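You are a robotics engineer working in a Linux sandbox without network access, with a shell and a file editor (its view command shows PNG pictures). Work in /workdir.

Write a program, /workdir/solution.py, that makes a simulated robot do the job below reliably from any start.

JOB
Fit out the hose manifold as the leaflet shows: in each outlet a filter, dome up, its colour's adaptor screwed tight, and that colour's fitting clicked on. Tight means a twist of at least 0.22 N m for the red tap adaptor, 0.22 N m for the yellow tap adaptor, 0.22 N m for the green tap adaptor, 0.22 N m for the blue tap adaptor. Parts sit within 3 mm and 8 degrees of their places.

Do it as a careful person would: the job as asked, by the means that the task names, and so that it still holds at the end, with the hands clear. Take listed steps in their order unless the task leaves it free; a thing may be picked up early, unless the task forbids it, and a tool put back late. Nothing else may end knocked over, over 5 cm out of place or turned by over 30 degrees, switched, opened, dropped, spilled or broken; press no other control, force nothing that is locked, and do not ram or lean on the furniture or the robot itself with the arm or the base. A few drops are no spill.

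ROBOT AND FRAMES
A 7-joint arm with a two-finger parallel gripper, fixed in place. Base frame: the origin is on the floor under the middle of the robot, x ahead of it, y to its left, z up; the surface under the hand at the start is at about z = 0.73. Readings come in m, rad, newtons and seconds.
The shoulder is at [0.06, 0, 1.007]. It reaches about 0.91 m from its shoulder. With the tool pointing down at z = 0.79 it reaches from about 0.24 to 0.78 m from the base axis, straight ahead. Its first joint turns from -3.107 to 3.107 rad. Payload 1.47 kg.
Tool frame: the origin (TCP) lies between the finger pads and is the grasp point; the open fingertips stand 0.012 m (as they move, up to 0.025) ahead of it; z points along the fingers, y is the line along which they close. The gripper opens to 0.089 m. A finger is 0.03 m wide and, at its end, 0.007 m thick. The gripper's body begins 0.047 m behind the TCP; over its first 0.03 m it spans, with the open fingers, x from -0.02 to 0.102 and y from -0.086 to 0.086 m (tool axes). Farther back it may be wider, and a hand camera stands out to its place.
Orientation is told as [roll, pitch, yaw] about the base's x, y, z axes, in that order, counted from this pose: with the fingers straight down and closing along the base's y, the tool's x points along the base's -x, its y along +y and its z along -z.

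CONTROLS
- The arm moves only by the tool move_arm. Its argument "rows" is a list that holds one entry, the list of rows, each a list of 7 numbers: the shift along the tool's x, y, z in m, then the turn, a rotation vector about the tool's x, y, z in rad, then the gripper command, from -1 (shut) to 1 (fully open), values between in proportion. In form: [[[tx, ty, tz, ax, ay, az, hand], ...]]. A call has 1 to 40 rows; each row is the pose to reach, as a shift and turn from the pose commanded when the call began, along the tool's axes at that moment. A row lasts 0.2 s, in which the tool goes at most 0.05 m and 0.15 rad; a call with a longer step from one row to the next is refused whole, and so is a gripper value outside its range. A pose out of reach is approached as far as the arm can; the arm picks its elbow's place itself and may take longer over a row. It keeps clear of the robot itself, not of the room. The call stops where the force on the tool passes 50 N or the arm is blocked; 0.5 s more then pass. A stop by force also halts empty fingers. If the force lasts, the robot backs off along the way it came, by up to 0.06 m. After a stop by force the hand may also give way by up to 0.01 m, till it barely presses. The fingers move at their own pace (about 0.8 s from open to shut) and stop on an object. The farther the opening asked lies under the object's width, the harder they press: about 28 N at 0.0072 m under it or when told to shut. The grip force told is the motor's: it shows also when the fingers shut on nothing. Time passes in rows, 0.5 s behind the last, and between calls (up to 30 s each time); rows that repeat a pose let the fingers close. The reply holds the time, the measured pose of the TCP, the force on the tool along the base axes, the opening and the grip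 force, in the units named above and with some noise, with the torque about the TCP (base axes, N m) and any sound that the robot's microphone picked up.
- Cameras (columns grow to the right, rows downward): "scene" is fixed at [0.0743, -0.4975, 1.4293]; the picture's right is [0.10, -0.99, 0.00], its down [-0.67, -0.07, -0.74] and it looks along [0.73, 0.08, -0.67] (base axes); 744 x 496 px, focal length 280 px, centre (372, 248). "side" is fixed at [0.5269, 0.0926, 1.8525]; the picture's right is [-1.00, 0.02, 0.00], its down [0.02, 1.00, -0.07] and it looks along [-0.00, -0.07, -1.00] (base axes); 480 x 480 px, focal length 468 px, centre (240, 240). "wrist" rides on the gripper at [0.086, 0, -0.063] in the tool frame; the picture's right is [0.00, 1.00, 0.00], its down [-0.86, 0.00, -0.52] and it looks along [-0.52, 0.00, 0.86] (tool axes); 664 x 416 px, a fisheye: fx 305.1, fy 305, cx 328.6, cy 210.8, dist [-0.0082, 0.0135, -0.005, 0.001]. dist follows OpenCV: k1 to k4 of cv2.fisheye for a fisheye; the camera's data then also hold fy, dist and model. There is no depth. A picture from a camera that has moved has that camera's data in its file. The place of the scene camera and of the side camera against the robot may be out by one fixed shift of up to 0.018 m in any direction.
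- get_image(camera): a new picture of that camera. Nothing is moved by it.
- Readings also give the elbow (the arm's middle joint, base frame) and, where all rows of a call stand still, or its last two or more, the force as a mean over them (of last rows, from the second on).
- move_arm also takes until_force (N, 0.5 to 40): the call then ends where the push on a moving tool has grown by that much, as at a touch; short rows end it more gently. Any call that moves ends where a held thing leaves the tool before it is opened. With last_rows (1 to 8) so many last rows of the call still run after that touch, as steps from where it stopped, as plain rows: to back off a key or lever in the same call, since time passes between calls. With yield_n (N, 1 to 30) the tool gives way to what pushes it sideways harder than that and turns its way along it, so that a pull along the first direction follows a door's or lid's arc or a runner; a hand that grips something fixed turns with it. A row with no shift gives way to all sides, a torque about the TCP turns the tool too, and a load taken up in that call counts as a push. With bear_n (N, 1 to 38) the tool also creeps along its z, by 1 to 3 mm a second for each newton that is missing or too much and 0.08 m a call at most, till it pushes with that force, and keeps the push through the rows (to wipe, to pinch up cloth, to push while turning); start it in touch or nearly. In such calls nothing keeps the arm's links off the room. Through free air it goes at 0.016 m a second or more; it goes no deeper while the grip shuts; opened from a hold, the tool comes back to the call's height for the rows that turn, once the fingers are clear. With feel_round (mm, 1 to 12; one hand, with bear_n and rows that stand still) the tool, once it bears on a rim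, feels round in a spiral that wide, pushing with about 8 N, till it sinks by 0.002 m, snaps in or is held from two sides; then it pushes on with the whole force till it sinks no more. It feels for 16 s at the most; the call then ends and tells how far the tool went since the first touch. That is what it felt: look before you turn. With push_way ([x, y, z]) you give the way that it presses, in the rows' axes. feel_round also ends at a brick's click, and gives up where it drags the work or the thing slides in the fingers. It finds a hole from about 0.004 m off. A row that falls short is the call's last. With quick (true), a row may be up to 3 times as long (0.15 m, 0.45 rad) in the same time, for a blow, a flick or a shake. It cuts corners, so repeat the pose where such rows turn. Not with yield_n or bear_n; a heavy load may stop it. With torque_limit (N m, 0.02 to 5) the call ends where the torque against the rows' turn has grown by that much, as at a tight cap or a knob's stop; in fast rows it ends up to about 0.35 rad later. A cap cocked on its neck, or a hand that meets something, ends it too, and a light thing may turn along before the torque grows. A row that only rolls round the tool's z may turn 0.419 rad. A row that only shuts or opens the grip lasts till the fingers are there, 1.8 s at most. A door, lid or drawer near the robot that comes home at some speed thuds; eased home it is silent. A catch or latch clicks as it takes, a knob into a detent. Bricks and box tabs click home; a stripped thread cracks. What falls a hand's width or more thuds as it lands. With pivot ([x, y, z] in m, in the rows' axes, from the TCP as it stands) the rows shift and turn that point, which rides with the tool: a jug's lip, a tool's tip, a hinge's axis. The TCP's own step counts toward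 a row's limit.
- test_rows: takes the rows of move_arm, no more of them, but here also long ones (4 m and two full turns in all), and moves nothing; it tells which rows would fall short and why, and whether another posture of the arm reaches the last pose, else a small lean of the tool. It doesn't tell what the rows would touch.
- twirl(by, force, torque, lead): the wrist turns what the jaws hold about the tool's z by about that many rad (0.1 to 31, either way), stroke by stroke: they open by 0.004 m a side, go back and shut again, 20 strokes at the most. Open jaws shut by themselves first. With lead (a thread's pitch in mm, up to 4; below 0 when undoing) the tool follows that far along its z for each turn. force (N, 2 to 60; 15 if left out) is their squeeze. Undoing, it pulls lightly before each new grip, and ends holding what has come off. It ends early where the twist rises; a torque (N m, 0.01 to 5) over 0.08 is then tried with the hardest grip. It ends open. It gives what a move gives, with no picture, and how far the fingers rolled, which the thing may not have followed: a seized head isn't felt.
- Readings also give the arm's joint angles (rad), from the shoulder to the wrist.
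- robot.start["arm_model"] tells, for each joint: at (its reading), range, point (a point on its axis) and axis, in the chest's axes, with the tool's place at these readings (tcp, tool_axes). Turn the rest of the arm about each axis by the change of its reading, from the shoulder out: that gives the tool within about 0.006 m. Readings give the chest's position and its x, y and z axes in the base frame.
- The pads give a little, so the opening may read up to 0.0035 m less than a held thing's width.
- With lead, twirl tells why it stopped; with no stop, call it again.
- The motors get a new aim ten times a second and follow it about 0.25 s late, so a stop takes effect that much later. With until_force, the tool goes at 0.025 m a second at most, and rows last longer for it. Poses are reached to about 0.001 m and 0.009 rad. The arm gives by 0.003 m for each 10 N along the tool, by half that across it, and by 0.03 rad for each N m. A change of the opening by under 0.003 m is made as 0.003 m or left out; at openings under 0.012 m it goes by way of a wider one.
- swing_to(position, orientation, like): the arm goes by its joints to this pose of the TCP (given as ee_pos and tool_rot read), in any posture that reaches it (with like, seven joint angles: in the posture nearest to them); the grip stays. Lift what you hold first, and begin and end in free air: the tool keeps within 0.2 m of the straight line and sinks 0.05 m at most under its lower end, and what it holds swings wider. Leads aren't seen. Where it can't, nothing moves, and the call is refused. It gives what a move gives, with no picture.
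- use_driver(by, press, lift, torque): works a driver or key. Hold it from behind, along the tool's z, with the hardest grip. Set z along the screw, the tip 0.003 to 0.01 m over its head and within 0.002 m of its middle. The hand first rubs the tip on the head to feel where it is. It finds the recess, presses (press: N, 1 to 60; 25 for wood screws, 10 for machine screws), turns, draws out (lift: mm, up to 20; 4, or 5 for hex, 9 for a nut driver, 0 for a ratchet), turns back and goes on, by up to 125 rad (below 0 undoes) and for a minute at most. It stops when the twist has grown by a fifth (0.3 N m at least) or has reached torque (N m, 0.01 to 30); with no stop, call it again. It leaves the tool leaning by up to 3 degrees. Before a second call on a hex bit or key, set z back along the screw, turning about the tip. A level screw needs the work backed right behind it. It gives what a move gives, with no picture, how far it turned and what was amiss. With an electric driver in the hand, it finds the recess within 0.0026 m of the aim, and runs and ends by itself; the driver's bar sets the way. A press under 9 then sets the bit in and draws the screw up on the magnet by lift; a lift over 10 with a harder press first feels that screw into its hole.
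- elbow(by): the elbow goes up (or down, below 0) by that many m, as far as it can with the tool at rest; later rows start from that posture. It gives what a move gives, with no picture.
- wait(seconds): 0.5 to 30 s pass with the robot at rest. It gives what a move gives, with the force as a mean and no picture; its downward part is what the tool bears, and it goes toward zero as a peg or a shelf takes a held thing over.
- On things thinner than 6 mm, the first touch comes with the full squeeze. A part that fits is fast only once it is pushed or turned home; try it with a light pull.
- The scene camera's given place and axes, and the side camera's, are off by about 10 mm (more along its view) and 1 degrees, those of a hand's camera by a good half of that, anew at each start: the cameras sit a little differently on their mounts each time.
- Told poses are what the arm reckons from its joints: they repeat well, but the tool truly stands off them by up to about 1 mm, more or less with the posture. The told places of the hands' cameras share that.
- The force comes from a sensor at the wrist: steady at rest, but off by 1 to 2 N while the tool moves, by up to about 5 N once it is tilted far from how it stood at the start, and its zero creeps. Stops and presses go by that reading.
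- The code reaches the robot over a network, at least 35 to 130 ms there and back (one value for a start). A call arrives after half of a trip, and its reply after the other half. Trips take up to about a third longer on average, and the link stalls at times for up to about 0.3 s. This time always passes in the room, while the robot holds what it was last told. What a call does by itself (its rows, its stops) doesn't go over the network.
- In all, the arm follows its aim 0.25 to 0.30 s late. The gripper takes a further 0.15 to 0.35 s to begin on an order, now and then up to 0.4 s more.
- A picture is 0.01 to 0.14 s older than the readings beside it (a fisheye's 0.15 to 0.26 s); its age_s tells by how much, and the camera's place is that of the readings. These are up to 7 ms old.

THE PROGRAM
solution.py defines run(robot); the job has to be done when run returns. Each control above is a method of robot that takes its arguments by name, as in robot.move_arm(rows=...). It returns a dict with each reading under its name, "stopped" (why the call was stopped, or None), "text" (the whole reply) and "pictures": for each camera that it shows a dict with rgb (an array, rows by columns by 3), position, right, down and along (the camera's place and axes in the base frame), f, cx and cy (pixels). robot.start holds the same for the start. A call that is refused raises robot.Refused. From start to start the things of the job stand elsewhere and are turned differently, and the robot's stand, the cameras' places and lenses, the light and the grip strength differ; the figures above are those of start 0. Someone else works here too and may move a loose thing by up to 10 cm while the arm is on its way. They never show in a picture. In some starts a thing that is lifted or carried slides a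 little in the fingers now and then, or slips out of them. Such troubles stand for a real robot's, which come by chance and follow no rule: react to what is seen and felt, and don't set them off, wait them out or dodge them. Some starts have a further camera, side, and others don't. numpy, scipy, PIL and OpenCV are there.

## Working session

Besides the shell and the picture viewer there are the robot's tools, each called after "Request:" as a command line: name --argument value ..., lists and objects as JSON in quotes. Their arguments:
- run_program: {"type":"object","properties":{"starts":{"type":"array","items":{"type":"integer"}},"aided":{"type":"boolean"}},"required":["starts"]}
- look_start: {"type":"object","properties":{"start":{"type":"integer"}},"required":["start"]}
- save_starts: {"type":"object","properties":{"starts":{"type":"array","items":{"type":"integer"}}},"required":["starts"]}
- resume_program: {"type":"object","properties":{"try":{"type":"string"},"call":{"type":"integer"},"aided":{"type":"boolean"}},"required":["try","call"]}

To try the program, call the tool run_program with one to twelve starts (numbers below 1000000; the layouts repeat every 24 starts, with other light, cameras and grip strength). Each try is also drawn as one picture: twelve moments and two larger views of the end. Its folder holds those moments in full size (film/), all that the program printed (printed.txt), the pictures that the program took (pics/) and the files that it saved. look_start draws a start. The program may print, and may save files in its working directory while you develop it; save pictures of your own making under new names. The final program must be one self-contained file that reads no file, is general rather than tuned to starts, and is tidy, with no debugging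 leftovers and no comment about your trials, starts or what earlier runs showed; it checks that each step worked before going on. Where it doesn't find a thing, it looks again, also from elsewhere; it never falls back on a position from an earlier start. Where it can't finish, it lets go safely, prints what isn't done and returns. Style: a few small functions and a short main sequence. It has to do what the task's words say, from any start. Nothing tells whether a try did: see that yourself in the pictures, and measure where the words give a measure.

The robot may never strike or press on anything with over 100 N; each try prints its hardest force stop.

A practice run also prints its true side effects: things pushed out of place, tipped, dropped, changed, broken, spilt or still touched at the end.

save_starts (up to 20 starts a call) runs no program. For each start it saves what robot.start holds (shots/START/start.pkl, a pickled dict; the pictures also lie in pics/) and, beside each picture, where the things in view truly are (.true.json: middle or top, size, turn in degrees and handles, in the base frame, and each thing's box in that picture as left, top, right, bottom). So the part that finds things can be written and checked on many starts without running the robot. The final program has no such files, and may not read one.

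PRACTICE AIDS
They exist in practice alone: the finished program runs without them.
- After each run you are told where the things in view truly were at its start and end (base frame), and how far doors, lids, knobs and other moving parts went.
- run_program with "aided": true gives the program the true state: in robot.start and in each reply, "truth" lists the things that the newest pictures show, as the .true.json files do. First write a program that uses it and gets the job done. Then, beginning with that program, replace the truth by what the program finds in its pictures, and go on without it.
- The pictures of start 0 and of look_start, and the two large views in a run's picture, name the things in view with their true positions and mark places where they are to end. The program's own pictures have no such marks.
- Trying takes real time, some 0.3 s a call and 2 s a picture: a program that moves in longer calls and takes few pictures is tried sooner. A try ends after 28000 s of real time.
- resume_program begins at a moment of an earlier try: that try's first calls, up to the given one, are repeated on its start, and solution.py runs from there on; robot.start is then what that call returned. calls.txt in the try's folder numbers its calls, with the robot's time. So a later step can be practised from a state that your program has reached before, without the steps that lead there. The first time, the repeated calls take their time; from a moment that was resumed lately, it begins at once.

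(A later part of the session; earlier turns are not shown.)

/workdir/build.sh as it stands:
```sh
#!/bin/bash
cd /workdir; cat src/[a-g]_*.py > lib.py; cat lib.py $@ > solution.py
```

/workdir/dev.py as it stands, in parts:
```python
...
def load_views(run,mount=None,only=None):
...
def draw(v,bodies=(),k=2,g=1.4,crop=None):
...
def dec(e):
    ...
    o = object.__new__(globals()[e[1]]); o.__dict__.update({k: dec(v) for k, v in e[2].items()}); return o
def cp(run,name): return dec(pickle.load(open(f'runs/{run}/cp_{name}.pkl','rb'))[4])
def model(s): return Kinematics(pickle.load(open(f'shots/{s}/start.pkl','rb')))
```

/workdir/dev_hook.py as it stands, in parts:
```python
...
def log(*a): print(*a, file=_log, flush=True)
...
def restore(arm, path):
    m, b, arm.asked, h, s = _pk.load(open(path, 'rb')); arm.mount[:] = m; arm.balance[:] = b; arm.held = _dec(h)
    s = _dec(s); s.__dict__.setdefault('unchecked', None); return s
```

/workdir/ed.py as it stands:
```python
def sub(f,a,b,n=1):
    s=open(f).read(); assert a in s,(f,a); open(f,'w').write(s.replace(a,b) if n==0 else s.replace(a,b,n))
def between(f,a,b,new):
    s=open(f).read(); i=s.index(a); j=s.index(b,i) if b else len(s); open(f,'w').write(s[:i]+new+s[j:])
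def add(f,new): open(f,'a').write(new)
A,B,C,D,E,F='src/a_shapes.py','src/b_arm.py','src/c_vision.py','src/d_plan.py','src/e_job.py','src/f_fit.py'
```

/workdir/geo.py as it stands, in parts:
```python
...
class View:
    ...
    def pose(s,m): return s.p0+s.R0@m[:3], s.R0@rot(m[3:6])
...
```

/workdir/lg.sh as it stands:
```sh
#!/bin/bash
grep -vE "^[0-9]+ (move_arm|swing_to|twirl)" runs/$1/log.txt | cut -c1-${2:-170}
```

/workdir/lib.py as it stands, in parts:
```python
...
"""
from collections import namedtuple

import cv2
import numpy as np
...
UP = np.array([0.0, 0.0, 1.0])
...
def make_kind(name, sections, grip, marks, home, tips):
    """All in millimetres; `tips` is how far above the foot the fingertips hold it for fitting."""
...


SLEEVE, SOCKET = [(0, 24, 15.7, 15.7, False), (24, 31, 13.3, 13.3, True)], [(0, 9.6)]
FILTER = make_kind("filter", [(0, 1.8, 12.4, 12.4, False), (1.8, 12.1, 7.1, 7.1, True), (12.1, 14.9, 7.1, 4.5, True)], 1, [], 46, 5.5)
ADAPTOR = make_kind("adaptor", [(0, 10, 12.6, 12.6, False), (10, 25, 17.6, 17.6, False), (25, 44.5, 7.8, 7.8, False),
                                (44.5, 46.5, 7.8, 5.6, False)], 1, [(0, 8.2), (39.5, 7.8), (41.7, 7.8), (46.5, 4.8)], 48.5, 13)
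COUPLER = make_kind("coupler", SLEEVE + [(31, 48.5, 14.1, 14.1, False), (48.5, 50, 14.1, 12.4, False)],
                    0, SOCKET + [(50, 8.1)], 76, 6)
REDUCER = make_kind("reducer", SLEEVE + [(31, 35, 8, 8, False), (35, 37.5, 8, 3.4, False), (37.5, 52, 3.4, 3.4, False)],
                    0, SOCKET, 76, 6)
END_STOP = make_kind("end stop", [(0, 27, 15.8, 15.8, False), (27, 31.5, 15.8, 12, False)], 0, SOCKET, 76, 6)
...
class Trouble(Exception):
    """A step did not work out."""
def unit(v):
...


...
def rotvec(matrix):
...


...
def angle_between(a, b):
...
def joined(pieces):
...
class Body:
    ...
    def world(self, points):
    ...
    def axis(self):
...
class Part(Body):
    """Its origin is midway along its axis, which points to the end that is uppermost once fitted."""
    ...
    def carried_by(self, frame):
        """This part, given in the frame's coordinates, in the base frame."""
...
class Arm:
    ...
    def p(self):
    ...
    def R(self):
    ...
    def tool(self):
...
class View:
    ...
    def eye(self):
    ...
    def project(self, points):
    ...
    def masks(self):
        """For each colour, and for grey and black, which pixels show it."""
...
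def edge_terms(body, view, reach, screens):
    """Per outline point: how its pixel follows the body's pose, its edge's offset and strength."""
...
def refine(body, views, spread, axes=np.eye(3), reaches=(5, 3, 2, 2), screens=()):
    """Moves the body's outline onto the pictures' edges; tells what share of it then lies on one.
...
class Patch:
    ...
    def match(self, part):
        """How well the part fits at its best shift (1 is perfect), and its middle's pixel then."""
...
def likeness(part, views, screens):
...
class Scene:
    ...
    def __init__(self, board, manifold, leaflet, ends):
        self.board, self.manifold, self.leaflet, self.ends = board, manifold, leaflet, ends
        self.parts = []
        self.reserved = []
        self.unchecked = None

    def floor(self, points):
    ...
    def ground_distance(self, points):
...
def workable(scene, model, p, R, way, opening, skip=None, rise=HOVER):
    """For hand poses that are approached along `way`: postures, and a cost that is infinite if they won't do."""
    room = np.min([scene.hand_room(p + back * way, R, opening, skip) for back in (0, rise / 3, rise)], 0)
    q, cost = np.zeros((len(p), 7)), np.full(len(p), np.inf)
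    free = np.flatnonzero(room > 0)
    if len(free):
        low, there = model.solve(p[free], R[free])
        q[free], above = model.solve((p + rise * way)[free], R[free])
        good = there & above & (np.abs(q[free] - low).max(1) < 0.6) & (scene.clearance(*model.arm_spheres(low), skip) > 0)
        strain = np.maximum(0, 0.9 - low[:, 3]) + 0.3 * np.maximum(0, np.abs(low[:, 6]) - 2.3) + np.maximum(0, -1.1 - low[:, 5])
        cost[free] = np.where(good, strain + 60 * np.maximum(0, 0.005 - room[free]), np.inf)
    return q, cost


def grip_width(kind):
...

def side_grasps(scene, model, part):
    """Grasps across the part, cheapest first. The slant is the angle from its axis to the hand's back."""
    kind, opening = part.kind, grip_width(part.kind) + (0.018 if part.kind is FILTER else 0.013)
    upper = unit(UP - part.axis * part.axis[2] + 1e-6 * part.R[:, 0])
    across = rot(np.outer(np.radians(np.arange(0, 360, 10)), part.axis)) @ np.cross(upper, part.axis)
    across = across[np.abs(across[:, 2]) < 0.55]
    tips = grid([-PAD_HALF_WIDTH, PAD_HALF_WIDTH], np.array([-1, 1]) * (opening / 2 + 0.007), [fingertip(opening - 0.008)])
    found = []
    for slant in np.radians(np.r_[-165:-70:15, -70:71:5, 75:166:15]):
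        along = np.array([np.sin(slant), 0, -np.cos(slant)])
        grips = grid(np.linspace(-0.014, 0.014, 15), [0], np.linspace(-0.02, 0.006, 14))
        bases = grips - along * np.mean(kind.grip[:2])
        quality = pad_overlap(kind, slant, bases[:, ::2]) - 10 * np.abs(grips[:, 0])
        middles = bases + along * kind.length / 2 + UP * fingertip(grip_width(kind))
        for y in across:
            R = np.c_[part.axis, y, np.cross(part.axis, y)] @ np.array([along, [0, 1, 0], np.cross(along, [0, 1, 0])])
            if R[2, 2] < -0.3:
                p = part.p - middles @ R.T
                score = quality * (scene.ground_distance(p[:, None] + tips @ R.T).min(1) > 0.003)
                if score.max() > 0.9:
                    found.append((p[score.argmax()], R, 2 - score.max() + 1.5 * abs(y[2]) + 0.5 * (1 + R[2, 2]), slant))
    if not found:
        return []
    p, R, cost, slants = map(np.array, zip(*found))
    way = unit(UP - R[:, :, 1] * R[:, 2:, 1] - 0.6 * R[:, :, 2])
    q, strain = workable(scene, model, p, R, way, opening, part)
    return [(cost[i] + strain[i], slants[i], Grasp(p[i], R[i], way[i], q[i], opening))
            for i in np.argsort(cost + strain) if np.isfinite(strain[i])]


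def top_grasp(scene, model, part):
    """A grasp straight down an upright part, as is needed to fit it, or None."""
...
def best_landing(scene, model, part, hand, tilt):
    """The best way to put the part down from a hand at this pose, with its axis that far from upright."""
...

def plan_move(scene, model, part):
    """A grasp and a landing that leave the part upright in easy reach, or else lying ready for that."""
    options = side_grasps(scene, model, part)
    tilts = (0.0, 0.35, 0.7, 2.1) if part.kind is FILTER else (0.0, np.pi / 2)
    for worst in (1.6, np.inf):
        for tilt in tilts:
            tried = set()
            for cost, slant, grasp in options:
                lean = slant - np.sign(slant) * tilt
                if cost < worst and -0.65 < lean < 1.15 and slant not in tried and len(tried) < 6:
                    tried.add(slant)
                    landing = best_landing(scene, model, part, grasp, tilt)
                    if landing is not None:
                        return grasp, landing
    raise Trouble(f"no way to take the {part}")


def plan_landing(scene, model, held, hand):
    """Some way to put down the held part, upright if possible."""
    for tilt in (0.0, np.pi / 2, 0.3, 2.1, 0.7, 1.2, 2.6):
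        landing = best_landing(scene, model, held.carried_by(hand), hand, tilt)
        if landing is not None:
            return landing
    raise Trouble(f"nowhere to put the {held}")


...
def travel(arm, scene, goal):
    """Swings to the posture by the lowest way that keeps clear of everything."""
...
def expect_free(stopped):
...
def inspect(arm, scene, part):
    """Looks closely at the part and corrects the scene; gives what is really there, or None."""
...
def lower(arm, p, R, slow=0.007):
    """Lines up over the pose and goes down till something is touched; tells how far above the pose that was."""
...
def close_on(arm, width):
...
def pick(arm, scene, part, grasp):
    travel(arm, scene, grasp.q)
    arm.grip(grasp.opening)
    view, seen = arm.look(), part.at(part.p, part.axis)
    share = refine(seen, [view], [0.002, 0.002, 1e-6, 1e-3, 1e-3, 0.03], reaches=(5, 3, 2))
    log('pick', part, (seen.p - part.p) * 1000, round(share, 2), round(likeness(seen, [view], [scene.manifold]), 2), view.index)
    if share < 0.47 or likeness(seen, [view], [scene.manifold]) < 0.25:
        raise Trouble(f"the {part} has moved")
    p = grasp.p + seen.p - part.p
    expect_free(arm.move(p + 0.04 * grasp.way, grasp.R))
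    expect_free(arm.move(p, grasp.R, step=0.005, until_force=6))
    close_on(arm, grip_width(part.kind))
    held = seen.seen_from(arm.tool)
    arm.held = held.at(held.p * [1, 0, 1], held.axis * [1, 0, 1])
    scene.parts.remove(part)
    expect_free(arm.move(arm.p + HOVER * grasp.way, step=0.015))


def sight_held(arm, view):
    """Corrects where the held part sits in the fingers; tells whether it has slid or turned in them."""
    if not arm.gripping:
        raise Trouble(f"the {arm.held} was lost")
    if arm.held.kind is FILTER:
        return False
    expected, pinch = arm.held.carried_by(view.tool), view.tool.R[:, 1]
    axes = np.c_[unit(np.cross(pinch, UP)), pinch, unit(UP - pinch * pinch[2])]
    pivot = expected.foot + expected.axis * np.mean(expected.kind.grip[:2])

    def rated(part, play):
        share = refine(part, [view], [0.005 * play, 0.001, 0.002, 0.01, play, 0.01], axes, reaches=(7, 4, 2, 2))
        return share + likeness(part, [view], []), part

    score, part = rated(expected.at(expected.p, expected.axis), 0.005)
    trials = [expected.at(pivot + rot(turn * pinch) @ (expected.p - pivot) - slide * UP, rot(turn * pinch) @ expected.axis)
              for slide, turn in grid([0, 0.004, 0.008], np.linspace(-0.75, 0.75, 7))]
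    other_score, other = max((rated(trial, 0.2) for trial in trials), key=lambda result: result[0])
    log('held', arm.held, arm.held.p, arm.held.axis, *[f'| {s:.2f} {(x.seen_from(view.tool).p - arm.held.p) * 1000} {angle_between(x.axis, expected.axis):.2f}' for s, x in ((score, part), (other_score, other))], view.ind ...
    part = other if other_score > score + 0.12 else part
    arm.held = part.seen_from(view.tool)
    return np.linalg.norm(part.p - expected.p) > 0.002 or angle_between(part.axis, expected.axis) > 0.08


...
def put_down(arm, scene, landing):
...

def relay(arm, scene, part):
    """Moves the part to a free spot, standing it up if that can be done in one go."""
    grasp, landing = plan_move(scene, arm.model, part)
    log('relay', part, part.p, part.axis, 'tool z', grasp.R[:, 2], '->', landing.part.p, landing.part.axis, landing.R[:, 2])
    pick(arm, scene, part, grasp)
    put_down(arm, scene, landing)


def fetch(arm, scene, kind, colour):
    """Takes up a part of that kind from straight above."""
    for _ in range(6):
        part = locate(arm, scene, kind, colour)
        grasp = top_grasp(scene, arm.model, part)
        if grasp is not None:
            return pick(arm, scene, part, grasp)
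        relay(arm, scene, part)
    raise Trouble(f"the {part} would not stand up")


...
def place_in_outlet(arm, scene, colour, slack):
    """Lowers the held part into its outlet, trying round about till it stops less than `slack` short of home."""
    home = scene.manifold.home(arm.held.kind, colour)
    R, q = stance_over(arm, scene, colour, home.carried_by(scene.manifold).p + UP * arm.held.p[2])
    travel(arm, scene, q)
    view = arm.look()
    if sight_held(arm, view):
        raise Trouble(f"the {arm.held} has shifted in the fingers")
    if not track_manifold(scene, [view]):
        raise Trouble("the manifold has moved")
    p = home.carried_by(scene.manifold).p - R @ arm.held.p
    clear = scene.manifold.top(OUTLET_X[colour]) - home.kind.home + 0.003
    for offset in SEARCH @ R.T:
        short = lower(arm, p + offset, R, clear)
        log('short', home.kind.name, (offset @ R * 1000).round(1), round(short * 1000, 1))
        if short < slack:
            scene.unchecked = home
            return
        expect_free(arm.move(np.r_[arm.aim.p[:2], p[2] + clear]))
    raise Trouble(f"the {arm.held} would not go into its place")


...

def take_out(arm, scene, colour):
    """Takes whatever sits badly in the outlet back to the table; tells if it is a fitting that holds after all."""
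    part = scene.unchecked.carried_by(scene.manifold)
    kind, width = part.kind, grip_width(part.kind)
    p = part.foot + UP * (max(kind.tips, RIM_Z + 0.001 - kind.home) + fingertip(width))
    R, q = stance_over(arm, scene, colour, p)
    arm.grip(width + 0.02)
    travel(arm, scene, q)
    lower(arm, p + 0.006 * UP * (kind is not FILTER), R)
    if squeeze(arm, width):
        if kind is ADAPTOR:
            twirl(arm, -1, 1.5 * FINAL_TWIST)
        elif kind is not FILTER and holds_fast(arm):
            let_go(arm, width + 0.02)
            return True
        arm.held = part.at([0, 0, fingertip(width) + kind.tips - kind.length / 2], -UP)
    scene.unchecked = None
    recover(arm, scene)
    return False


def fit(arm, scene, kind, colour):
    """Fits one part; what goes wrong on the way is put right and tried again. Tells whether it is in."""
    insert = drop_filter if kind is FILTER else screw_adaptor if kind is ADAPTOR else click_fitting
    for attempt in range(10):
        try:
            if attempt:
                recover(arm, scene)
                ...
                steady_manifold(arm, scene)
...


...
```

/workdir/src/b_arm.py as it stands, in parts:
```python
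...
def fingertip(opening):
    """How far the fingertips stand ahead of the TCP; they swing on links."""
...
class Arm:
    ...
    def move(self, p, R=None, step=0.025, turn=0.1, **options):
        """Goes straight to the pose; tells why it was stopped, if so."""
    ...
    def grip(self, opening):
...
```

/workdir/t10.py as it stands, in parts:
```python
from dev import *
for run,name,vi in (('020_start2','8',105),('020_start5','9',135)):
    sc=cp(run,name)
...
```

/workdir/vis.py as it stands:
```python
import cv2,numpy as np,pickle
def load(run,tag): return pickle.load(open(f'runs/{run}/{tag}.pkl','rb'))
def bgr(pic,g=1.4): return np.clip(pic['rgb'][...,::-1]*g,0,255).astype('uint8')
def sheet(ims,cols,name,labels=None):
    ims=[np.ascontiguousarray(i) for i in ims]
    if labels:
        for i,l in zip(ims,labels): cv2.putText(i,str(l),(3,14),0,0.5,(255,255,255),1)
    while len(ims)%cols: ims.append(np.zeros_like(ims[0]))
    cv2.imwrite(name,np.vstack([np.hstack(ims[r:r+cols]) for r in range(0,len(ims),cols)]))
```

```bash
cd /workdir && for s in 0 3; do ./lg.sh 020_start$s 200 | grep -B3 -A3 "TROUBLE" | grep -v "^inspect"; echo; done
```

```text
pick yellow reducer [ 0.0111 -0.2014  0.    ] 0.68 0.67 109
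held yellow reducer [ 0.0001 -0.      0.0053] [-0.002 -0.    -1.   ] | 1.29 [-0.0026  0.6114 -0.6044] 0.00 | 1.48 [-3.4955  0.4369  3.1532] 0.06 110
TROUBLE the yellow reducer has shifted in the fingers
held yellow reducer [-0.0033  0.0004  0.0085] [-0.0604  0.0013 -0.9982] | 1.47 [ 0.0039 -0.3977  0.8675] 0.00 | 1.48 [ 0.5584 -0.3897  0.2593] 0.01 111
held yellow reducer [-0.0033  0.      0.0093] [-0.0605  0.0012 -0.9982] | 1.53 [-0.0432  0.12   -0.7097] 0.00 | 1.57 [ 0.2078  0.134  -1.0084] 0.01 112
put -0.0023102630348204034
--
pick yellow reducer [ 0.1476  0.1893 -0.    ] 0.72 0.71 127
held yellow reducer [-0.0003 -0.      0.0049] [-0. -0. -1.] | 1.31 [0.0003 0.281  0.1452] 0.00 | 1.45 [-3.3232  0.182   3.7392] 0.06 128
TROUBLE the yellow reducer has shifted in the fingers
held yellow reducer [-0.0036  0.0002  0.0086] [-0.058   0.0001 -0.9983] | 1.54 [-0.0005 -0.036  -0.3165] 0.00 | 1.55 [ 0.2365 -0.023  -0.5966] 0.01 129
held yellow reducer [-0.0036  0.0001  0.0083] [-0.0578  0.0005 -0.9983] | 1.46 [0.0221 0.0968 0.3828] 0.00 | 1.49 [ 0.4636  0.085  -0.145 ] 0.01 130
put -0.002691201580322544

put -0.0022725214924211867
pick red adaptor [-0.1828 -0.0948  0.    ] 0.67 0.93 49
TROUBLE a move was stopped: the held thing left the tool; the commanded pose is now the measured one
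relay red adaptor [ 0.6052 -0.0677  0.7585] [ 0.8952 -0.0432 -0.4436] tool z [-0.1963  0.0095 -0.9805] -> [ 0.6208 -0.0791  0.7596] [ 0.5    0.866 -0.   ] [ 0.1294  0.2241 -0.9659]
--
relay yellow reducer [ 0.4978 -0.1893  0.7586] [-0.4764  0.8792  0.0077] tool z [-0.0037  0.0068 -1.    ] -> [ 0.5808 -0.1591  0.7577] [0. 1. 0.] [ 0.  0. -1.]
pick yellow reducer [ 0.2354 -0.4272 -0.    ] 0.72 0.89 128
TROUBLE a move was stopped: the held thing left the tool; the commanded pose is now the measured one
relay yellow reducer [ 0.5797 -0.1664  0.7577] [-0.0427  0.9991 -0.0033] tool z [ 0.0182 -0.4253 -0.9049] -> [ 0.5808 -0.1591  0.768 ] [0. 0. 1.] [ 0.      0.9063 -0.4226]
pick yellow reducer [-0.0489 -0.1949 -0.    ] 0.76 0.7 141
--
pick yellow reducer [-0.2091 -0.0119  0.    ] 0.69 0.65 145
held yellow reducer [ 0.0004 -0.      0.0053] [-0. -0. -1.] | 1.26 [-0.0017  0.4846 -0.6939] 0.00 | 1.46 [-3.3675  0.3165  3.1162] 0.05 146
TROUBLE the yellow reducer has shifted in the fingers
held yellow reducer [-0.003   0.0003  0.0084] [-0.0547  0.0011 -0.9985] | 1.44 [ 0.0002  0.0998 -0.0187] 0.00 | 1.46 [ 0.2558  0.1045 -0.3202] 0.01 147
held yellow reducer [-0.003   0.0004  0.0084] [-0.0545  0.0017 -0.9985] | 1.45 [-0.0022  0.053  -0.042 ] 0.00 | 1.46 [ 0.1494  0.0611 -0.2207] 0.01 148
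put -0.0021089733632896346
--
relay blue coupler [0.6777 0.016  0.7577] [-0.2906  0.9548 -0.062 ] tool z [ 0.1392 -0.4573 -0.8784] -> [0.6608 0.0009 0.767 ] [0. 0. 1.] [ 0.      0.9063 -0.4226]
pick blue coupler [ 0.0658  0.1143 -0.    ] 0.73 0.89 166
TROUBLE a move was stopped: the held thing left the tool; the commanded pose is now the measured one
pick blue coupler [-0.1521 -0.2636 -0.    ] 0.73 0.78 179
held blue coupler [ 0.0002 -0.      0.0053] [-0.002 -0.    -1.   ] | 1.44 [0.0003 0.5267 0.1641] 0.00 | 1.47 [0.1014 0.5193 0.0318] 0.02 180
```

```bash
cd /workdir && for s in 0 2 3 5; do echo == $s;  ./lg.sh 020_start$s 200 | grep -E "^(short|seat|twirl|final|pull|top)" | cut -c1-110 | awk '{printf "%s; ", $0} /^seat/{print ""}' | sed -E 's/the torque asked for[^;]*/TQ/g; s/ +/ /g' | cut -c1-260; done
```

```text
== 0
short filter [0. 0. 0.] 6.6; seat filter [ 0.4056 -0.3241 -0.0661] [ 0.0006 -0.0006 1. ] 0.77 25; 
short filter [0. 0. 0.] 6.6; seat filter [ 0.571 -0.0155 0.0846] [0.0016 0.0013 1. ] 0.74 31; 
short filter [0. 0. 0.] 6.4; seat filter [-0.3897 -0.4039 -0.1395] [ 0.0003 -0.0017 1. ] 0.77 37; 
short filter [0. 0. 0.] 6.3; seat filter [-0.7794 -0.2546 -0.13 ] [-0.0005 0. 1. ] 0.81 43; 
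short adaptor [0. 0. 0.] 6.0; twirl 17.994 None; twirl 18.919 the twist at the wrist rose to TQ; final 0.0 the twist at the wrist rose to TQ; seat red adaptor [-0.0003 -0.0003 -0.1345] [0.0022 0.0001 1. ] 0.61 53; 
short adaptor [0. 0. 0.] 6.0; twirl 17.994 None; twirl 18.744 the twist at the wrist rose to TQ; final 0.122 the twist at the wrist rose to TQ; seat yellow adaptor [-0.2191 0.0914 0.1615] [0.001 0.0031 1. ] 0.69 63; 
short adaptor [0. 0. 0.] 5.9; twirl 17.994 None; twirl 19.163 the twist at the wrist rose to TQ; final 0.0 the twist at the wrist rose to TQ; seat green adaptor [ 0.0487 -0.2359 0.3288] [-0.0019 0.0041 1. ] 0.68 77; 
short adaptor [0. 0. 0.] 5.7; twirl 17.994 None; twirl 18.71 the twist at the wrist rose to TQ; final 0.0 the twist at the wrist rose to TQ; seat blue adaptor [-0.1117 -0.0303 0.1706] [-0.0036 0.0069 1. ] 0.68 87; 
short coupler [0. 0. 0.] -0.1; top 0.000481119513006667; pull 5.72 0.0; seat red coupler [ 0.0768 -0.4065 -0.3965] [ 0.0026 -0.0056 1. ] 0.63 97; 
short reducer [0. 0. 0.] -0.2; top 0.0007892299807104042; pull 5.95 9.999999999998899e-05; seat yellow reducer [ 0.0148 -0.1423 -0.4743] [-0.0025 -0.0037 1. ] 0.63 138; 
short end stop [0. 0. 0.] 0.2; top 0.0011474175777934636; pull 5.89 0.0; seat green end stop [-0.2292 -0.0193 0.2062] [ 0.001 -0.0009 1. ] 0.69 144; 
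short coupler [0. 0. 0.] 0.9; top 3.986828998192582e-05; pull 5.36 0.0; seat blue coupler [ 0.0443 -0.2556 -0.1691] [-0.0009 -0.0035 1. ] 0.58 158; 
== 2
short filter [0. 0. 0.] 7.2; seat filter [ 0.9003 -0.6 -0.0698] [-0.001 -0.0015 1. ] 0.76 23; 
short filter [0. 0. 0.] 6.8; seat filter [ 0.251 -0.4683 0.0839] [ 0.0002 -0.0016 1. ] 0.67 29; 
short filter [0. 0. 0.] 5.9; seat filter [ 0.1692 -0.8006 -0.1279] [-0.0004 -0.0015 1. ] 0.7 35; 
short filter [0. 0. 0.] 6.5; seat filter [-0.3464 -0.5629 0.072 ] [-0.0019 0.0039 1. ] 0.73 45; 
short adaptor [0. 0. 0.] 5.6; twirl 17.977 None; twirl 19.059 the twist at the wrist rose to TQ; final 0.0 the twist at the wrist rose to TQ; seat red adaptor [0.0105 0.1357 0.3825] [-0.001 0.0103 0.9999] 0.65 55; 
short adaptor [0. 0. 0.] 5.3; twirl 17.977 None; twirl 18.675 the twist at the wrist rose to TQ; final 0.0 the twist at the wrist rose to TQ; seat yellow adaptor [0.0052 0.132 0.2312] [-0.0094 0.002 1. ] 0.65 69; 
short adaptor [0. 0. 0.] 5.2; twirl 17.994 None; twirl 18.954 the twist at the wrist rose to TQ; final 0.0 the twist at the wrist rose to TQ; seat green adaptor [-0.0018 -0.1874 0.2031] [0.0001 0.0064 1. ] 0.62 83; 
short adaptor [0. 0. 0.] 5.5; twirl 17.994 None; twirl 19.076 the twist at the wrist rose to TQ; final 0.0 the twist at the wrist rose to TQ; seat blue adaptor [-0.1475 0.0968 0.1532] [0.0005 0.007 1. ] 0.62 97; 
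== 3
short filter [0. 0. 0.] 6.2; seat filter [-0.7108 -0.439 -0.0956] [ 0.0026 -0.0005 1. ] 0.72 23; 
short filter [0. 0. 0.] 7.4; seat filter [-0.3579 -0.5269 -0.0245] [0.003 0.0008 1. ] 0.7 29; 
short filter [0. 0. 0.] 6.4; seat filter [-0.0716 -0.2378 0.1462] [0. 0.0013 1. ] 0.71 35; 
short filter [0. 0. 0.] 6.5; seat filter [-0.8351 -0.3426 -0.0597] [0.0014 0.0012 1. ] 0.64 41; 
short adaptor [0. 0. 0.] 6.8; twirl 17.994 None; twirl 20.333 the twist at the wrist rose to TQ; final 0.0 the twist at the wrist rose to TQ; seat red adaptor [0.2981 0.1823 0.0323] [-0.0091 0.0018 1. ] 0.67 74; 
short adaptor [0. 0. 0.] 5.9; twirl 17.994 None; twirl 18.692 the twist at the wrist rose to TQ; final 0.017 the twist at the wrist rose to TQ; seat yellow adaptor [ 0.2042 0.3463 -0.0574] [-0.0029 -0.003 1. ] 0.75 86; 
short adaptor [0. 0. 0.] 5.5; twirl 17.994 None; twirl 19.094 the twist at the wrist rose to TQ; final 0.0 the twist at the wrist rose to TQ; seat green adaptor [-0.0426 -0.0714 0.1752] [0.0005 0.0039 1. ] 0.64 100; 
short adaptor [0. 0. 0.] 5.9; twirl 17.994 None; twirl 19.478 the twist at the wrist rose to TQ; final 0.0 the twist at the wrist rose to TQ; seat blue adaptor [-0.1288 0.0533 0.1468] [-0.0026 0.0102 0.9999] 0.65 110; 
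short coupler [0. 0. 0.] 15.9; short coupler [-1.2 -0. 0. ] 12.6; short coupler [-0. -1.2 0. ] 0.1; top 0.0002644638802614674; pull 7.22 0.0; seat red coupler [ 0.0573 -0.4394 -0.3579] [-0.0116 0.0002 0.9999] 0.66 124; 
short reducer [0. 0. 0.] 0.3; top 0.0001834769490152155; pull 5.35 9.999999999998899e-05; seat yellow reducer [ 0.1738 -0.2726 -0.4876] [-0.0095 -0.0014 1. ] 0.63 156; 
short end stop [0. 0. 0.] 1.0; top 3.908263684748725e-05; pull 7.3 0.0; seat green end stop [-0.0119 -0.0777 0.1493] [ 0.0002 -0.0019 1. ] 0.75 162; 
short coupler [0. 0. 0.] 0.5; top 0.0002086232216438333; pull 6.38 0.0; seat blue coupler [ 0.1382 -0.1857 -0.0818] [-0.0071 -0.0018 1. ] 0.62 181; 
== 5
short filter [0. 0. 0.] 5.8; seat filter [0.7099 0.0646 0.0214] [-0.0035 0.0016 1. ] 0.78 23; 
short filter [0. 0. 0.] 6.6; seat filter [ 0.3026 -0.9456 0.0057] [-0.0035 0.0009 1. ] 0.71 29; 
short filter [0. 0. 0.] 5.9; seat filter [ 0.6916 -0.7915 -0.192 ] [-0.002 0.0021 1. ] 0.75 35; 
short filter [0. 0. 0.] 6.7; seat filter [ 0.5202 -0.7081 -0.0043] [-0.0033 0.0012 1. ] 0.77 56; 
short adaptor [0. 0. 0.] 6.0; twirl 17.994 None; twirl 19.181 the twist at the wrist rose to TQ; final 0.262 the twist at the wrist rose to TQ; seat red adaptor [-0.1289 -0.1808 0.3734] [0.0052 0.0001 1. ] 0.64 83; 
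short adaptor [0. 0. 0.] 5.7; twirl 15.533 None; twirl 18.919 the twist at the wrist rose to TQ; final 0.017 the twist at the wrist rose to TQ; seat yellow adaptor [-0.1781 -0.2539 0.3481] [0.0087 0.0013 1. ] 0.64 93; 
short adaptor [0. 0. 0.] 5.7; twirl 15.882 None; twirl 19.076 the twist at the wrist rose to TQ; final 0.017 the twist at the wrist rose to TQ; seat green adaptor [-0.1872 -0.1966 0.1459] [ 0.0025 -0.0039 1. ] 0.64 103; 
short adaptor [0. 0. 0.] 4.8; twirl 15.882 None; twirl 18.692 the twist at the wrist rose to TQ; final 0.017 the twist at the wrist rose to TQ; seat blue adaptor [-0.1473 -0.0667 0.0036] [-0.0026 -0.0011 1. ] 0.61 117; 
short coupler [0. 0. 0.] 15.1; short coupler [-1.2 -0. 0. ] -0.5; top 0.0007437555377046712; pull 6.1 0.0; seat red coupler [-0.122 -0.0822 -0.2754] [ 0.0051 -0.0009 1. ] 0.53 127; 
```

```bash
cd /workdir && cat > t13.py <<'E'
from dev import *
ims=[]
for run,vi,hp in (('020_start0',110,[0.0001,0,0.0053]),('020_start3',146,[0.0004,0,0.0053])):
    v=load_views(run,only=[vi])[0]
    part=Part(REDUCER,'yellow',hp,-UP).carried_by(v.tool)
    ims.append(draw(v,[],k=3,g=1.2,crop=(part.p,600)))
    ims.append(draw(v,[part],k=3,g=1.2,crop=(part.p,600)))
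    m=v.masks(); mm=np.dstack([m['grey'],m['yellow'],m['yellow']])*255
    c=(v.project(part.p)+.5)*3
    ims.append(cv2.getRectSubPix(cv2.resize(mm.astype('uint8'),None,fx=3,fy=3),(600,600),(float(c[0]),float(c[1]))))
    print(likeness(part,[v],[]))
sheet(ims,3,'v/a.png')
E
python t13.py
```

```text
0.671068754254595
0.6497403346797461
```

View /workdir/v/a.png

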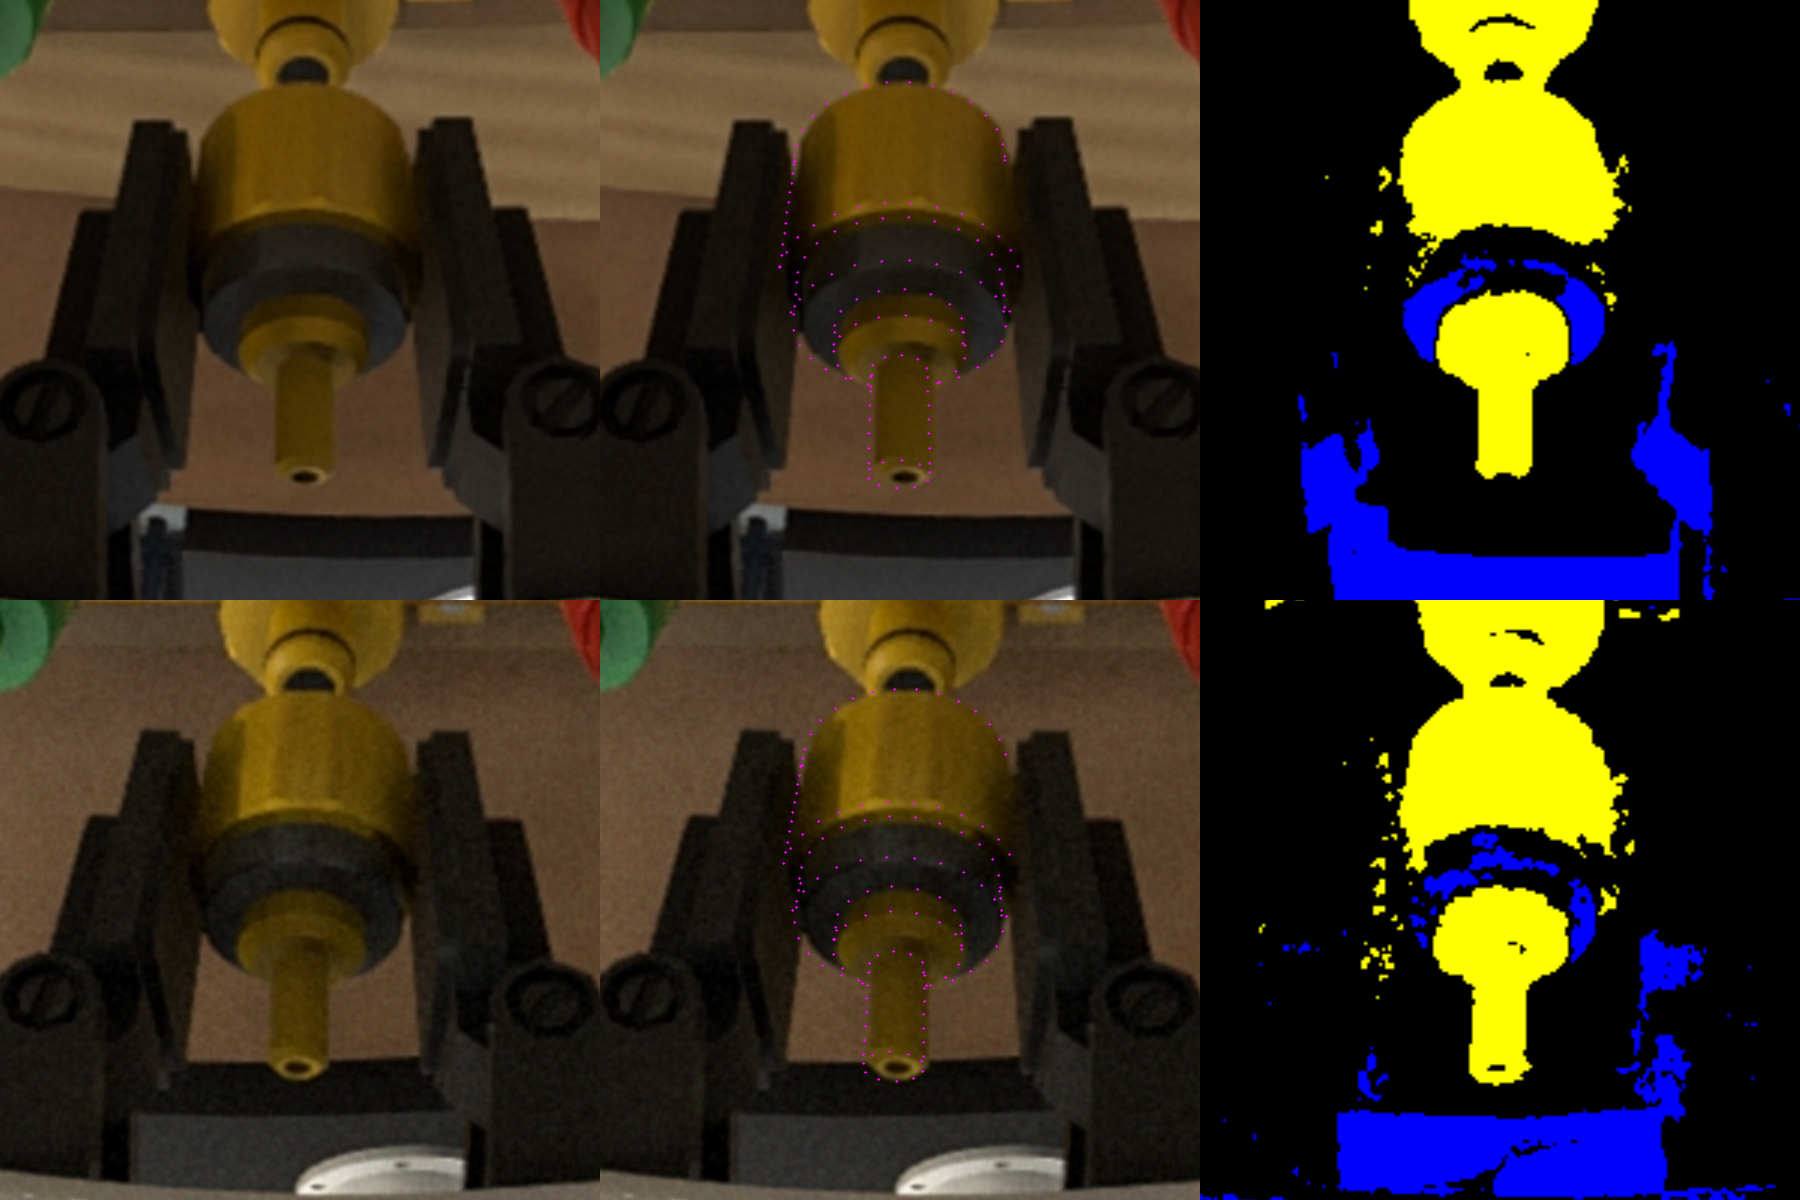

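```bash
cd /workdir && cat > fit3.py <<'E'
from dev import *
import lib,sys
num=r'[-+0-9.e ]+'
data={}
for run in ['020_start0','020_start2','020_start3','020_start5','012_start1']:
    for line in open(f'runs/{run}/log.txt'):
        m=re.match(r'inspect (\w+) ([a-z ]+) ([0-9.]+) \[(%s)\] \[(%s)\] (\d+)'%(num,num),line)
        if m and float(m[3])>0.7:
            i=int(m[6]); p=np.array(m[4].split(),float); a=np.array(m[5].split(),float)
            L=data.setdefault(m[2],[])
            if all(np.linalg.norm(p-x[2])>0.004 or a@x[3]<0.9 for x in L): L.append((load_views(run,only=[i,i+1]),m[1],p,a))
        m=re.match(r'held (\w+) ([a-z ]+) \[(%s)\] \[(%s)\] .* (\d+)$'%(num,num),line.strip())
        if m and m[2]!='filter':
            v=load_views(run,only=[int(m[5])]); p=np.array(m[3].split(),float); a=np.array(m[4].split(),float)
            if abs(p[0])<0.001 and a[2]<-0.99: data.setdefault('H'+m[2],[]).append((v,m[1],v[0].tool.world(p),v[0].tool.R@a))
print({k:len(v) for k,v in data.items()})
def build(name,x):
    if name=='adaptor':
        return make_kind(name,[(0,x['h0'],x['r0'],x['r0'],False),(x['h0'],x['h0']+x['c0'],x['r1']-x['c0'],x['r1'],False),(x['h0']+x['c0'],x['h1']-x['c1'],x['r1'],x['r1'],False),(x['h1']-x['c1'],x['h1'],x['r1'],x['r1']-x['c1'],False),(x['h1'],x['h2'],x['r2'],x['r2'],False),(x['h2'],x['L'],x['r2'],x['r3'],False)],2,[(0,8.2),(x['m1'],x['r2']),(x['m2'],x['r2']),(x['L'],x['m3'])],0,0)
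    sl=[(0,x['c0'],x['r']-x['c0'],x['r'],False),(x['c0'],x['h']-x['c1'],x['r'],x['r'],False),(x['h']-x['c1'],x['h'],x['r'],x['r']-x['d1'],False)]
    if name=='reducer': return make_kind(name,sl+[(x['h'],x['hg'],x['rg'],x['rg'],True),(x['hg'],x['h2'],x['r2'],x['r2'],False),(x['h2'],x['h3'],x['r2'],x['r3'],False),(x['h3'],x['L'],x['r3'],x['r3'],False)],1,[(0,x['s'])],0,0)
    if name=='coupler': return make_kind(name,sl+[(x['h'],x['hg'],x['rg'],x['rg'],True),(x['hg'],x['h2'],x['r2'],x['r2'],False),(x['h2'],x['L'],x['r2'],x['r3'],False)],1,[(0,x['s']),(x['L'],x['m'])],0,0)
    if name=='end stop': return make_kind(name,sl,1,[(0,x['s'])],0,0)
X={'reducer':dict(c0=.8,r=15.7,h=24,c1=.8,d1=.8,hg=31,rg=13.3,h2=35,r2=8,h3=37.5,r3=3.4,L=52,s=9.6),
   'coupler':dict(c0=.8,r=15.7,h=24,c1=.8,d1=.8,hg=31,rg=13.3,h2=48.5,r2=14.1,r3=12.4,L=50,s=9.6,m=8.1),
   'end stop':dict(c0=.8,r=15.8,h=31.5,c1=4.5,d1=3.8,s=9.6),
   'adaptor':dict(h0=10,r0=12.6,c0=.6,r1=17.6,h1=25,c1=.6,h2=44.5,r2=7.8,L=46.5,r3=5.6,m1=39.5,m2=41.7,m3=4.8)}
def score(kind,name,poses,ref=False):
    tot=[]
    for (views,col,_,_),P in zip(samples,poses):
        part=Part(kind,col,P[0]+P[1]*kind.length/2,P[1])
        if ref and len(views)>1:
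            refine(part,views,[0.002]*3+[0.05]*3,reaches=(2,2)); P[0],P[1]=part.foot,part.axis
        elif ref:
            refine(part,views,[0.0002]*3+[0.003]*3,reaches=(2,)); P[0],P[1]=part.foot,part.axis
        _,off,st=joined([edge_terms(part,v,2,()) for v in views])
        tot.append(np.mean(np.exp(-(off/0.7)**2)*np.minimum(st/8,1)))
    return np.mean(tot)
for name in sys.argv[1:]:
    old={'reducer':REDUCER,'coupler':COUPLER,'end stop':END_STOP,'adaptor':ADAPTOR}[name]
    samples=data[name][:10]+data.get('H'+name,[])[:4]
    poses=[[p-unit(a)*old.length/2,unit(a)] for _,_,p,a in samples]
    print(name,'old',score(old,name,poses,True)); x=X[name]
    for step in (0.5,0.3,0.3,0.15):
        best=score(build(name,x),name,poses,True)
        for k in x:
            for sg in (1,-1):
                while True:
                    y=dict(x); y[k]=x[k]+sg*step
                    if y[k]<0.1: break
                    s=score(build(name,y),name,poses)
                    if s<=best+1e-4: break
                    best,x=s,y
    print(best,{k:round(v,2) for k,v in x.items()},flush=True)
E
(python fit3.py reducer "end stop" > v/f1.txt 2>&1 &) ; time python fit3.py coupler adaptor; cat v/f1.txt
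```

```text
{'adaptor': 41, 'Hadaptor': 66, 'coupler': 14, 'Hcoupler': 7, 'reducer': 11, 'Hreducer': 8, 'end stop': 2, 'Hend stop': 3}
coupler old 0.5180191115447721
0.6164784072030464 {'c0': 0.15, 'r': 15.7, 'h': 24.15, 'c1': 0.15, 'd1': 0.8, 'hg': 30.85, 'rg': 13.1, 'h2': 48.0, 'r2': 14.1, 'r3': 12.55, 'L': 50, 's': 10.4, 'm': 8.75}
adaptor old 0.5239988949577918
0.6085259258095554 {'h0': 9.5, 'r0': 12.4, 'c0': 0.3, 'r1': 17.6, 'h1': 25.5, 'c1': 0.45, 'h2': 44.65, 'r2': 7.8, 'L': 46.65, 'r3': 5.9, 'm1': 39.5, 'm2': 41.85, 'm3': 4.3}
{'adaptor': 41, 'Hadaptor': 66, 'coupler': 14, 'Hcoupler': 7, 'reducer': 11, 'Hreducer': 8, 'end stop': 2, 'Hend stop': 3}
reducer old 0.505684929804406
0.5798724427760236 {'c0': 0.15, 'r': 15.7, 'h': 24, 'c1': 0.15, 'd1': 0.8, 'hg': 31, 'rg': 12.8, 'h2': 35, 'r2': 8, 'h3': 37.85, 'r3': 3.25, 'L': 51.35, 's': 9.6}
end stop old 0.5287816027474888
0.6381251145737721 {'c0': 0.15, 'r': 16.1, 'h': 31.5, 'c1': 4.0, 'd1': 4.1, 's': 9.6}
real	1m51.668s
user	1m25.036s
sys	0m25.374s
```

```bash
cd /workdir && grep -h -B5 "TROUBLE a move was stopped: the held" runs/020_start*/log.txt runs/012_start*/log.txt | cut -c1-120
```

```text
216 move_arm 1  t 363.1 [ 0.6605 -0.0812  0.8204] w 0.055 F [-0.2 -0.9  0.2] g 0.0  
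217 move_arm 9 {'until_force': 6} t 365.5 [ 0.6605 -0.0813  0.7792] w 0.055 F [ 0.  -0.5 -0.1] g 0.0  
218 move_arm 2  t 367.1 [ 0.6604 -0.0813  0.7794] w 0.0351 F [-0.2 -0.8  0.2] g 28.0  
219 move_arm 4  t 368.6 [ 0.6599 -0.0815  0.8389] w 0.0351 F [ 0.4 -0.5 -0.5] g 28.2  
220 swing_to   t 370.3 [ 0.5165 -0.0599  0.8706] w 0.0238 F [ 1.3 -0.2 -0.2] g 0.1 the held thing left the tool; the com
TROUBLE a move was stopped: the held thing left the tool; the commanded pose is now the measured one
--
667 move_arm 1  t 1541.2 [ 0.5048 -0.2026  0.8116] w 0.0445 F [-1.1  0.2 -0.1] g 0.0  
668 move_arm 9 {'until_force': 6} t 1543.6 [ 0.5049 -0.2025  0.7711] w 0.0445 F [-1.1  0.3 -0.1] g 0.0  
669 move_arm 2  t 1545.2 [ 0.5048 -0.2025  0.771 ] w 0.0316 F [-1.2  0.3 -0.1] g 28.0  
670 move_arm 4  t 1546.6 [ 0.5048 -0.2031  0.8309] w 0.0316 F [-1.   0.3 -0.4] g 28.0  
671 swing_to   t 1548.3 [ 0.581  -0.1735  0.8306] w 0.0191 F [-1.4  0.3 -0.7] g 0.0 the held thing left the tool; the co
TROUBLE a move was stopped: the held thing left the tool; the commanded pose is now the measured one
--
879 move_arm 9 {'until_force': 6} t 1911.0 [0.6768 0.0202 0.7745] w 0.0441 F [-0.7 -0.2 -0.8] g 0.1  
880 move_arm 2  t 1912.4 [0.676  0.021  0.7745] w 0.0316 F [-0.9 -0.1 -0.8] g 27.4  
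881 move_arm 4  t 1913.8 [0.6728 0.0318 0.8332] w 0.0316 F [-0.7 -0.1 -1.6] g 28.0  
882 swing_to   t 1915.0 [0.6321 0.0299 0.9335] w 0.0316 F [-1.1 -0.4 -0.7] g 27.4  
883 swing_to   t 1918.1 [ 0.6206 -0.0149  0.9306] w 0.0187 F [-1.  -0.5  0.2] g 0.1 the held thing left the tool; the co
TROUBLE a move was stopped: the held thing left the tool; the commanded pose is now the measured one
--
162 move_arm 1  t 296.3 [0.7256 0.1891 0.8123] w 0.0345 F [ 0.3  0.  -0.2] g 0.1  
163 move_arm 9 {'until_force': 6} t 298.7 [0.725  0.1897 0.7728] w 0.0345 F [0.4 0.  0.1] g 0.0  
164 move_arm 2  t 300.3 [0.725  0.1897 0.7728] w 0.0125 F [ 0.2 -0.1  0.2] g 11.9  
165 move_arm 5  t 301.9 [0.7248 0.1893 0.8326] w 0.0125 F [ 0.2  0.2 -0.2] g 11.8  
166 swing_to   t 304.1 [0.7037 0.0687 0.8502] w 0.0087 F [ 1.5 -1.7  0.7] g 0.0 the held thing left the tool; the comman
TROUBLE a move was stopped: the held thing left the tool; the commanded pose is now the measured one
--
75 move_arm 1  t 122.8 [ 0.6204 -0.075   0.8127] w 0.0339 F [ 0.2 -0.5 -0.4] g 0.1  
76 move_arm 9 {'until_force': 6} t 126.0 [ 0.6209 -0.074   0.7733] w 0.0339 F [ 0.2 -0.4 -0.5] g 0.0  
77 move_arm 2  t 127.9 [ 0.6209 -0.074   0.7733] w 0.0121 F [ 0.1 -0.4 -0.4] g 13.1  
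78 move_arm 4  t 129.3 [ 0.6202 -0.0741  0.8324] w 0.0121 F [ 0.3 -0.5 -0.4] g 13.2  
79 swing_to   t 130.7 [ 0.5412 -0.0639  0.8584] w 0.0086 F [ 2.5 -0.6  0.7] g 0.1 the held thing left the tool; the comm
TROUBLE a move was stopped: the held thing left the tool; the commanded pose is now the measured one
```

```bash
cd /workdir && cat > e.py <<'E'
from ed import *
sub(A,"(24, 31, 13.3, 13.3, True)]","(24, 31, 13, 13, True)]")
sub(A,"(35, 37.5, 8, 3.4, False), (37.5, 52, 3.4, 3.4, False)]","(35, 37.8, 8, 3.3, False), (37.8, 51.5, 3.3, 3.3, False)]")
sub(A,'[(0, 10, 12.6, 12.6, False), (10, 25, 17.6, 17.6, False), (25, 44.5,','[(0, 9.8, 12.5, 12.5, False), (9.8, 25.2, 17.6, 17.6, False), (25.2, 44.5,')
sub(D,'''def side_grasps(scene, model, part):
    """Grasps across the part, cheapest first. The slant is the angle from its axis to the hand's back."""
    kind, opening = part.kind, grip_width(part.kind) + (0.018 if part.kind is FILTER else 0.013)
''','''def side_grasps(scene, model, part, spare):
    """Grasps across the part, cheapest first. The slant is the angle from its axis to the hand's back."""
    kind, opening = part.kind, grip_width(part.kind) + spare + 0.005 * (part.kind is FILTER)
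''')
sub(D,"np.linspace(-0.02, 0.006, 14))","np.r_[-20:-8:2, -8:7] / 1000)")
sub(D,"score = quality * (scene.ground_distance(p[:, None] + tips @ R.T).min(1) > 0.003)","score = quality * (scene.ground_distance(p[:, None] + tips @ R.T).min(1) > 0.0012 + spare / 7)")
between(D,"def plan_move(","def plan_landing(",'''def plan_move(scene, model, part):
    """A grasp and a landing that leave the part upright in easy reach, or else lying ready for that; or None."""
    tilts = (0.0, 0.35, 0.7, 2.1) if part.kind is FILTER else (0.0, np.pi / 2)
    for spare in (0.013, 0.007):
        options = side_grasps(scene, model, part, spare)
        for worst, tilt in product((1.6, np.inf), tilts):
            tried = set()
            for cost, slant, grasp in options:
                lean = slant - np.sign(slant) * tilt
                if cost < worst and -0.65 < lean < 1.15 and slant not in tried and len(tried) < 6:
                    tried.add(slant)
                    landing = best_landing(scene, model, part, grasp, tilt)
                    if landing is not None:
                        return grasp, landing
    return None


''')
sub(A,"from collections import namedtuple\n","from collections import namedtuple\nfrom itertools import product\n")
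sub(D,'''        self.reserved = []
        self.unchecked = None
''','''        self.reserved = []  # bodies whose room is kept free
        self.blocked = []  # hand poses that turned out not to be free
        self.unchecked = None  # the part last put in, until it is known to sit well
''')
sub(D,'''    q, cost = np.zeros((len(p), 7)), np.full(len(p), np.inf)
''','''    for pose in scene.blocked:
        room[(np.linalg.norm(p - pose.p, axis=1) < 0.012) & (np.linalg.norm(rotvec(pose.R.T @ R), axis=1) < 0.3)] = -1
    q, cost = np.zeros((len(p), 7)), np.full(len(p), np.inf)
''')
sub(E,'''    expect_free(arm.move(p, grasp.R, step=0.005, until_force=6))
    close_on(arm, grip_width(part.kind))
''','''    if arm.move(p, grasp.R, step=0.005, until_force=6):
        scene.blocked.append(grasp)
        raise Trouble(f"the hand met something on its way down to the {part}")
    close_on(arm, grip_width(part.kind))
''')
between(E,"def relay(","def fetch(",'''def relay(arm, scene, part):
    """Moves the part to a free spot, upright if that can be done in one go; or else a neighbour that hems it in."""
    near = [other for other in scene.parts if np.linalg.norm(other.p - part.p) < 0.12]
    for other in sorted(near, key=lambda other: np.linalg.norm(other.p - part.p)):
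        seen = other if other is part else other in scene.parts and inspect(arm, scene, other)
        plan = seen and plan_move(scene, arm.model, seen)
        if plan:
            grasp, landing = plan
            log('relay', seen, seen.p, seen.axis, 'tool z', grasp.R[:, 2], '->', landing.part.p, landing.part.axis, landing.R[:, 2])
            pick(arm, scene, seen, grasp)
            return put_down(arm, scene, landing)
    scene.blocked = []
    raise Trouble(f"no way to take the {part}")


''')
sub(E,'''    part = other if other_score > score + 0.12 else part
''','''    across = np.linalg.norm(np.cross(other.p - part.p, unit(part.p - view.eye.p)))
    if other_score > score + 0.12 and (across > 0.0015 or angle_between(other.axis, part.axis) > 0.1):
        part = other
''')
sub(F,'''def take_out(arm, scene, colour):
    """Takes whatever sits badly in the outlet back to the table; tells if it is a fitting that holds after all."""
''','''def take_out(arm, scene, colour):
    """Takes whatever looks wrong in the outlet back to the table; tells if it feels right after all."""
''')
sub(F,'''    arm.grip(width + 0.02)
    travel(arm, scene, q)
    lower(arm, p + 0.006''','''    travel(arm, scene, q)
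    if kind is FILTER:
        arm.grip(0.004)
        dome = lower(arm, part.foot + UP * (kind.length + fingertip(0.004)), R)
        log('dome', dome)
        expect_free(arm.move(arm.p + 0.03 * UP))
        if abs(dome) < 0.0015:
            return True
    arm.grip(width + 0.02)
    lower(arm, p + 0.006''')
sub(F,"    for attempt in range(10):","    for attempt in range(10):")
sub(F,''' and tried again. Tells whether it is in."""''',''' and tried again."""''')
sub('dev_hook.py',"s.__dict__.setdefault('unchecked', None); return s","s.__dict__.setdefault('unchecked', None); s.__dict__.setdefault('blocked', []); return s")
sub('dev.py',"def cp(run,name): return dec(pickle.load(open(f'runs/{run}/cp_{name}.pkl','rb'))[4])","def cp(run,name):\n    s=dec(pickle.load(open(f'runs/{run}/cp_{name}.pkl','rb'))[4]); s.__dict__.setdefault('blocked',[]); s.parts=[p for p in s.parts if p is not None]; return s")
E
python e.py && ./build.sh dev_hook.py && cat > t14.py <<'E'
from dev import *
for s in (0,11,12,13,14):
    sc=cp(f'007_start{s}','seen'); M=model(s)
    for part in list(sc.parts):
        t=time.time()
        g=top_grasp(sc,M,part)
        if g is not None: continue
        r=plan_move(sc,M,part)
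        if r is None: print(s,part,part.p,part.axis,'NONE')
        else: print(s,part,part.p.round(2),'z',r[0].R[:,2].round(2),'spare %.3f'%(r[0].opening-grip_width(part.kind)),'->',r[1].part.axis.round(1),'%.1fs'%(time.time()-t)) if (r[0].opening-grip_width(part.kind)<0.0125 or time.time()-t>4) else None
E
time python t14.py
```

```text
14 red adaptor [ 0.84 -0.26  0.75] z [ 0.48 -0.13 -0.87] spare 0.007 -> [0. 1. 0.] 0.9s
real	0m25.025s
user	0m24.880s
sys	0m0.280s
```

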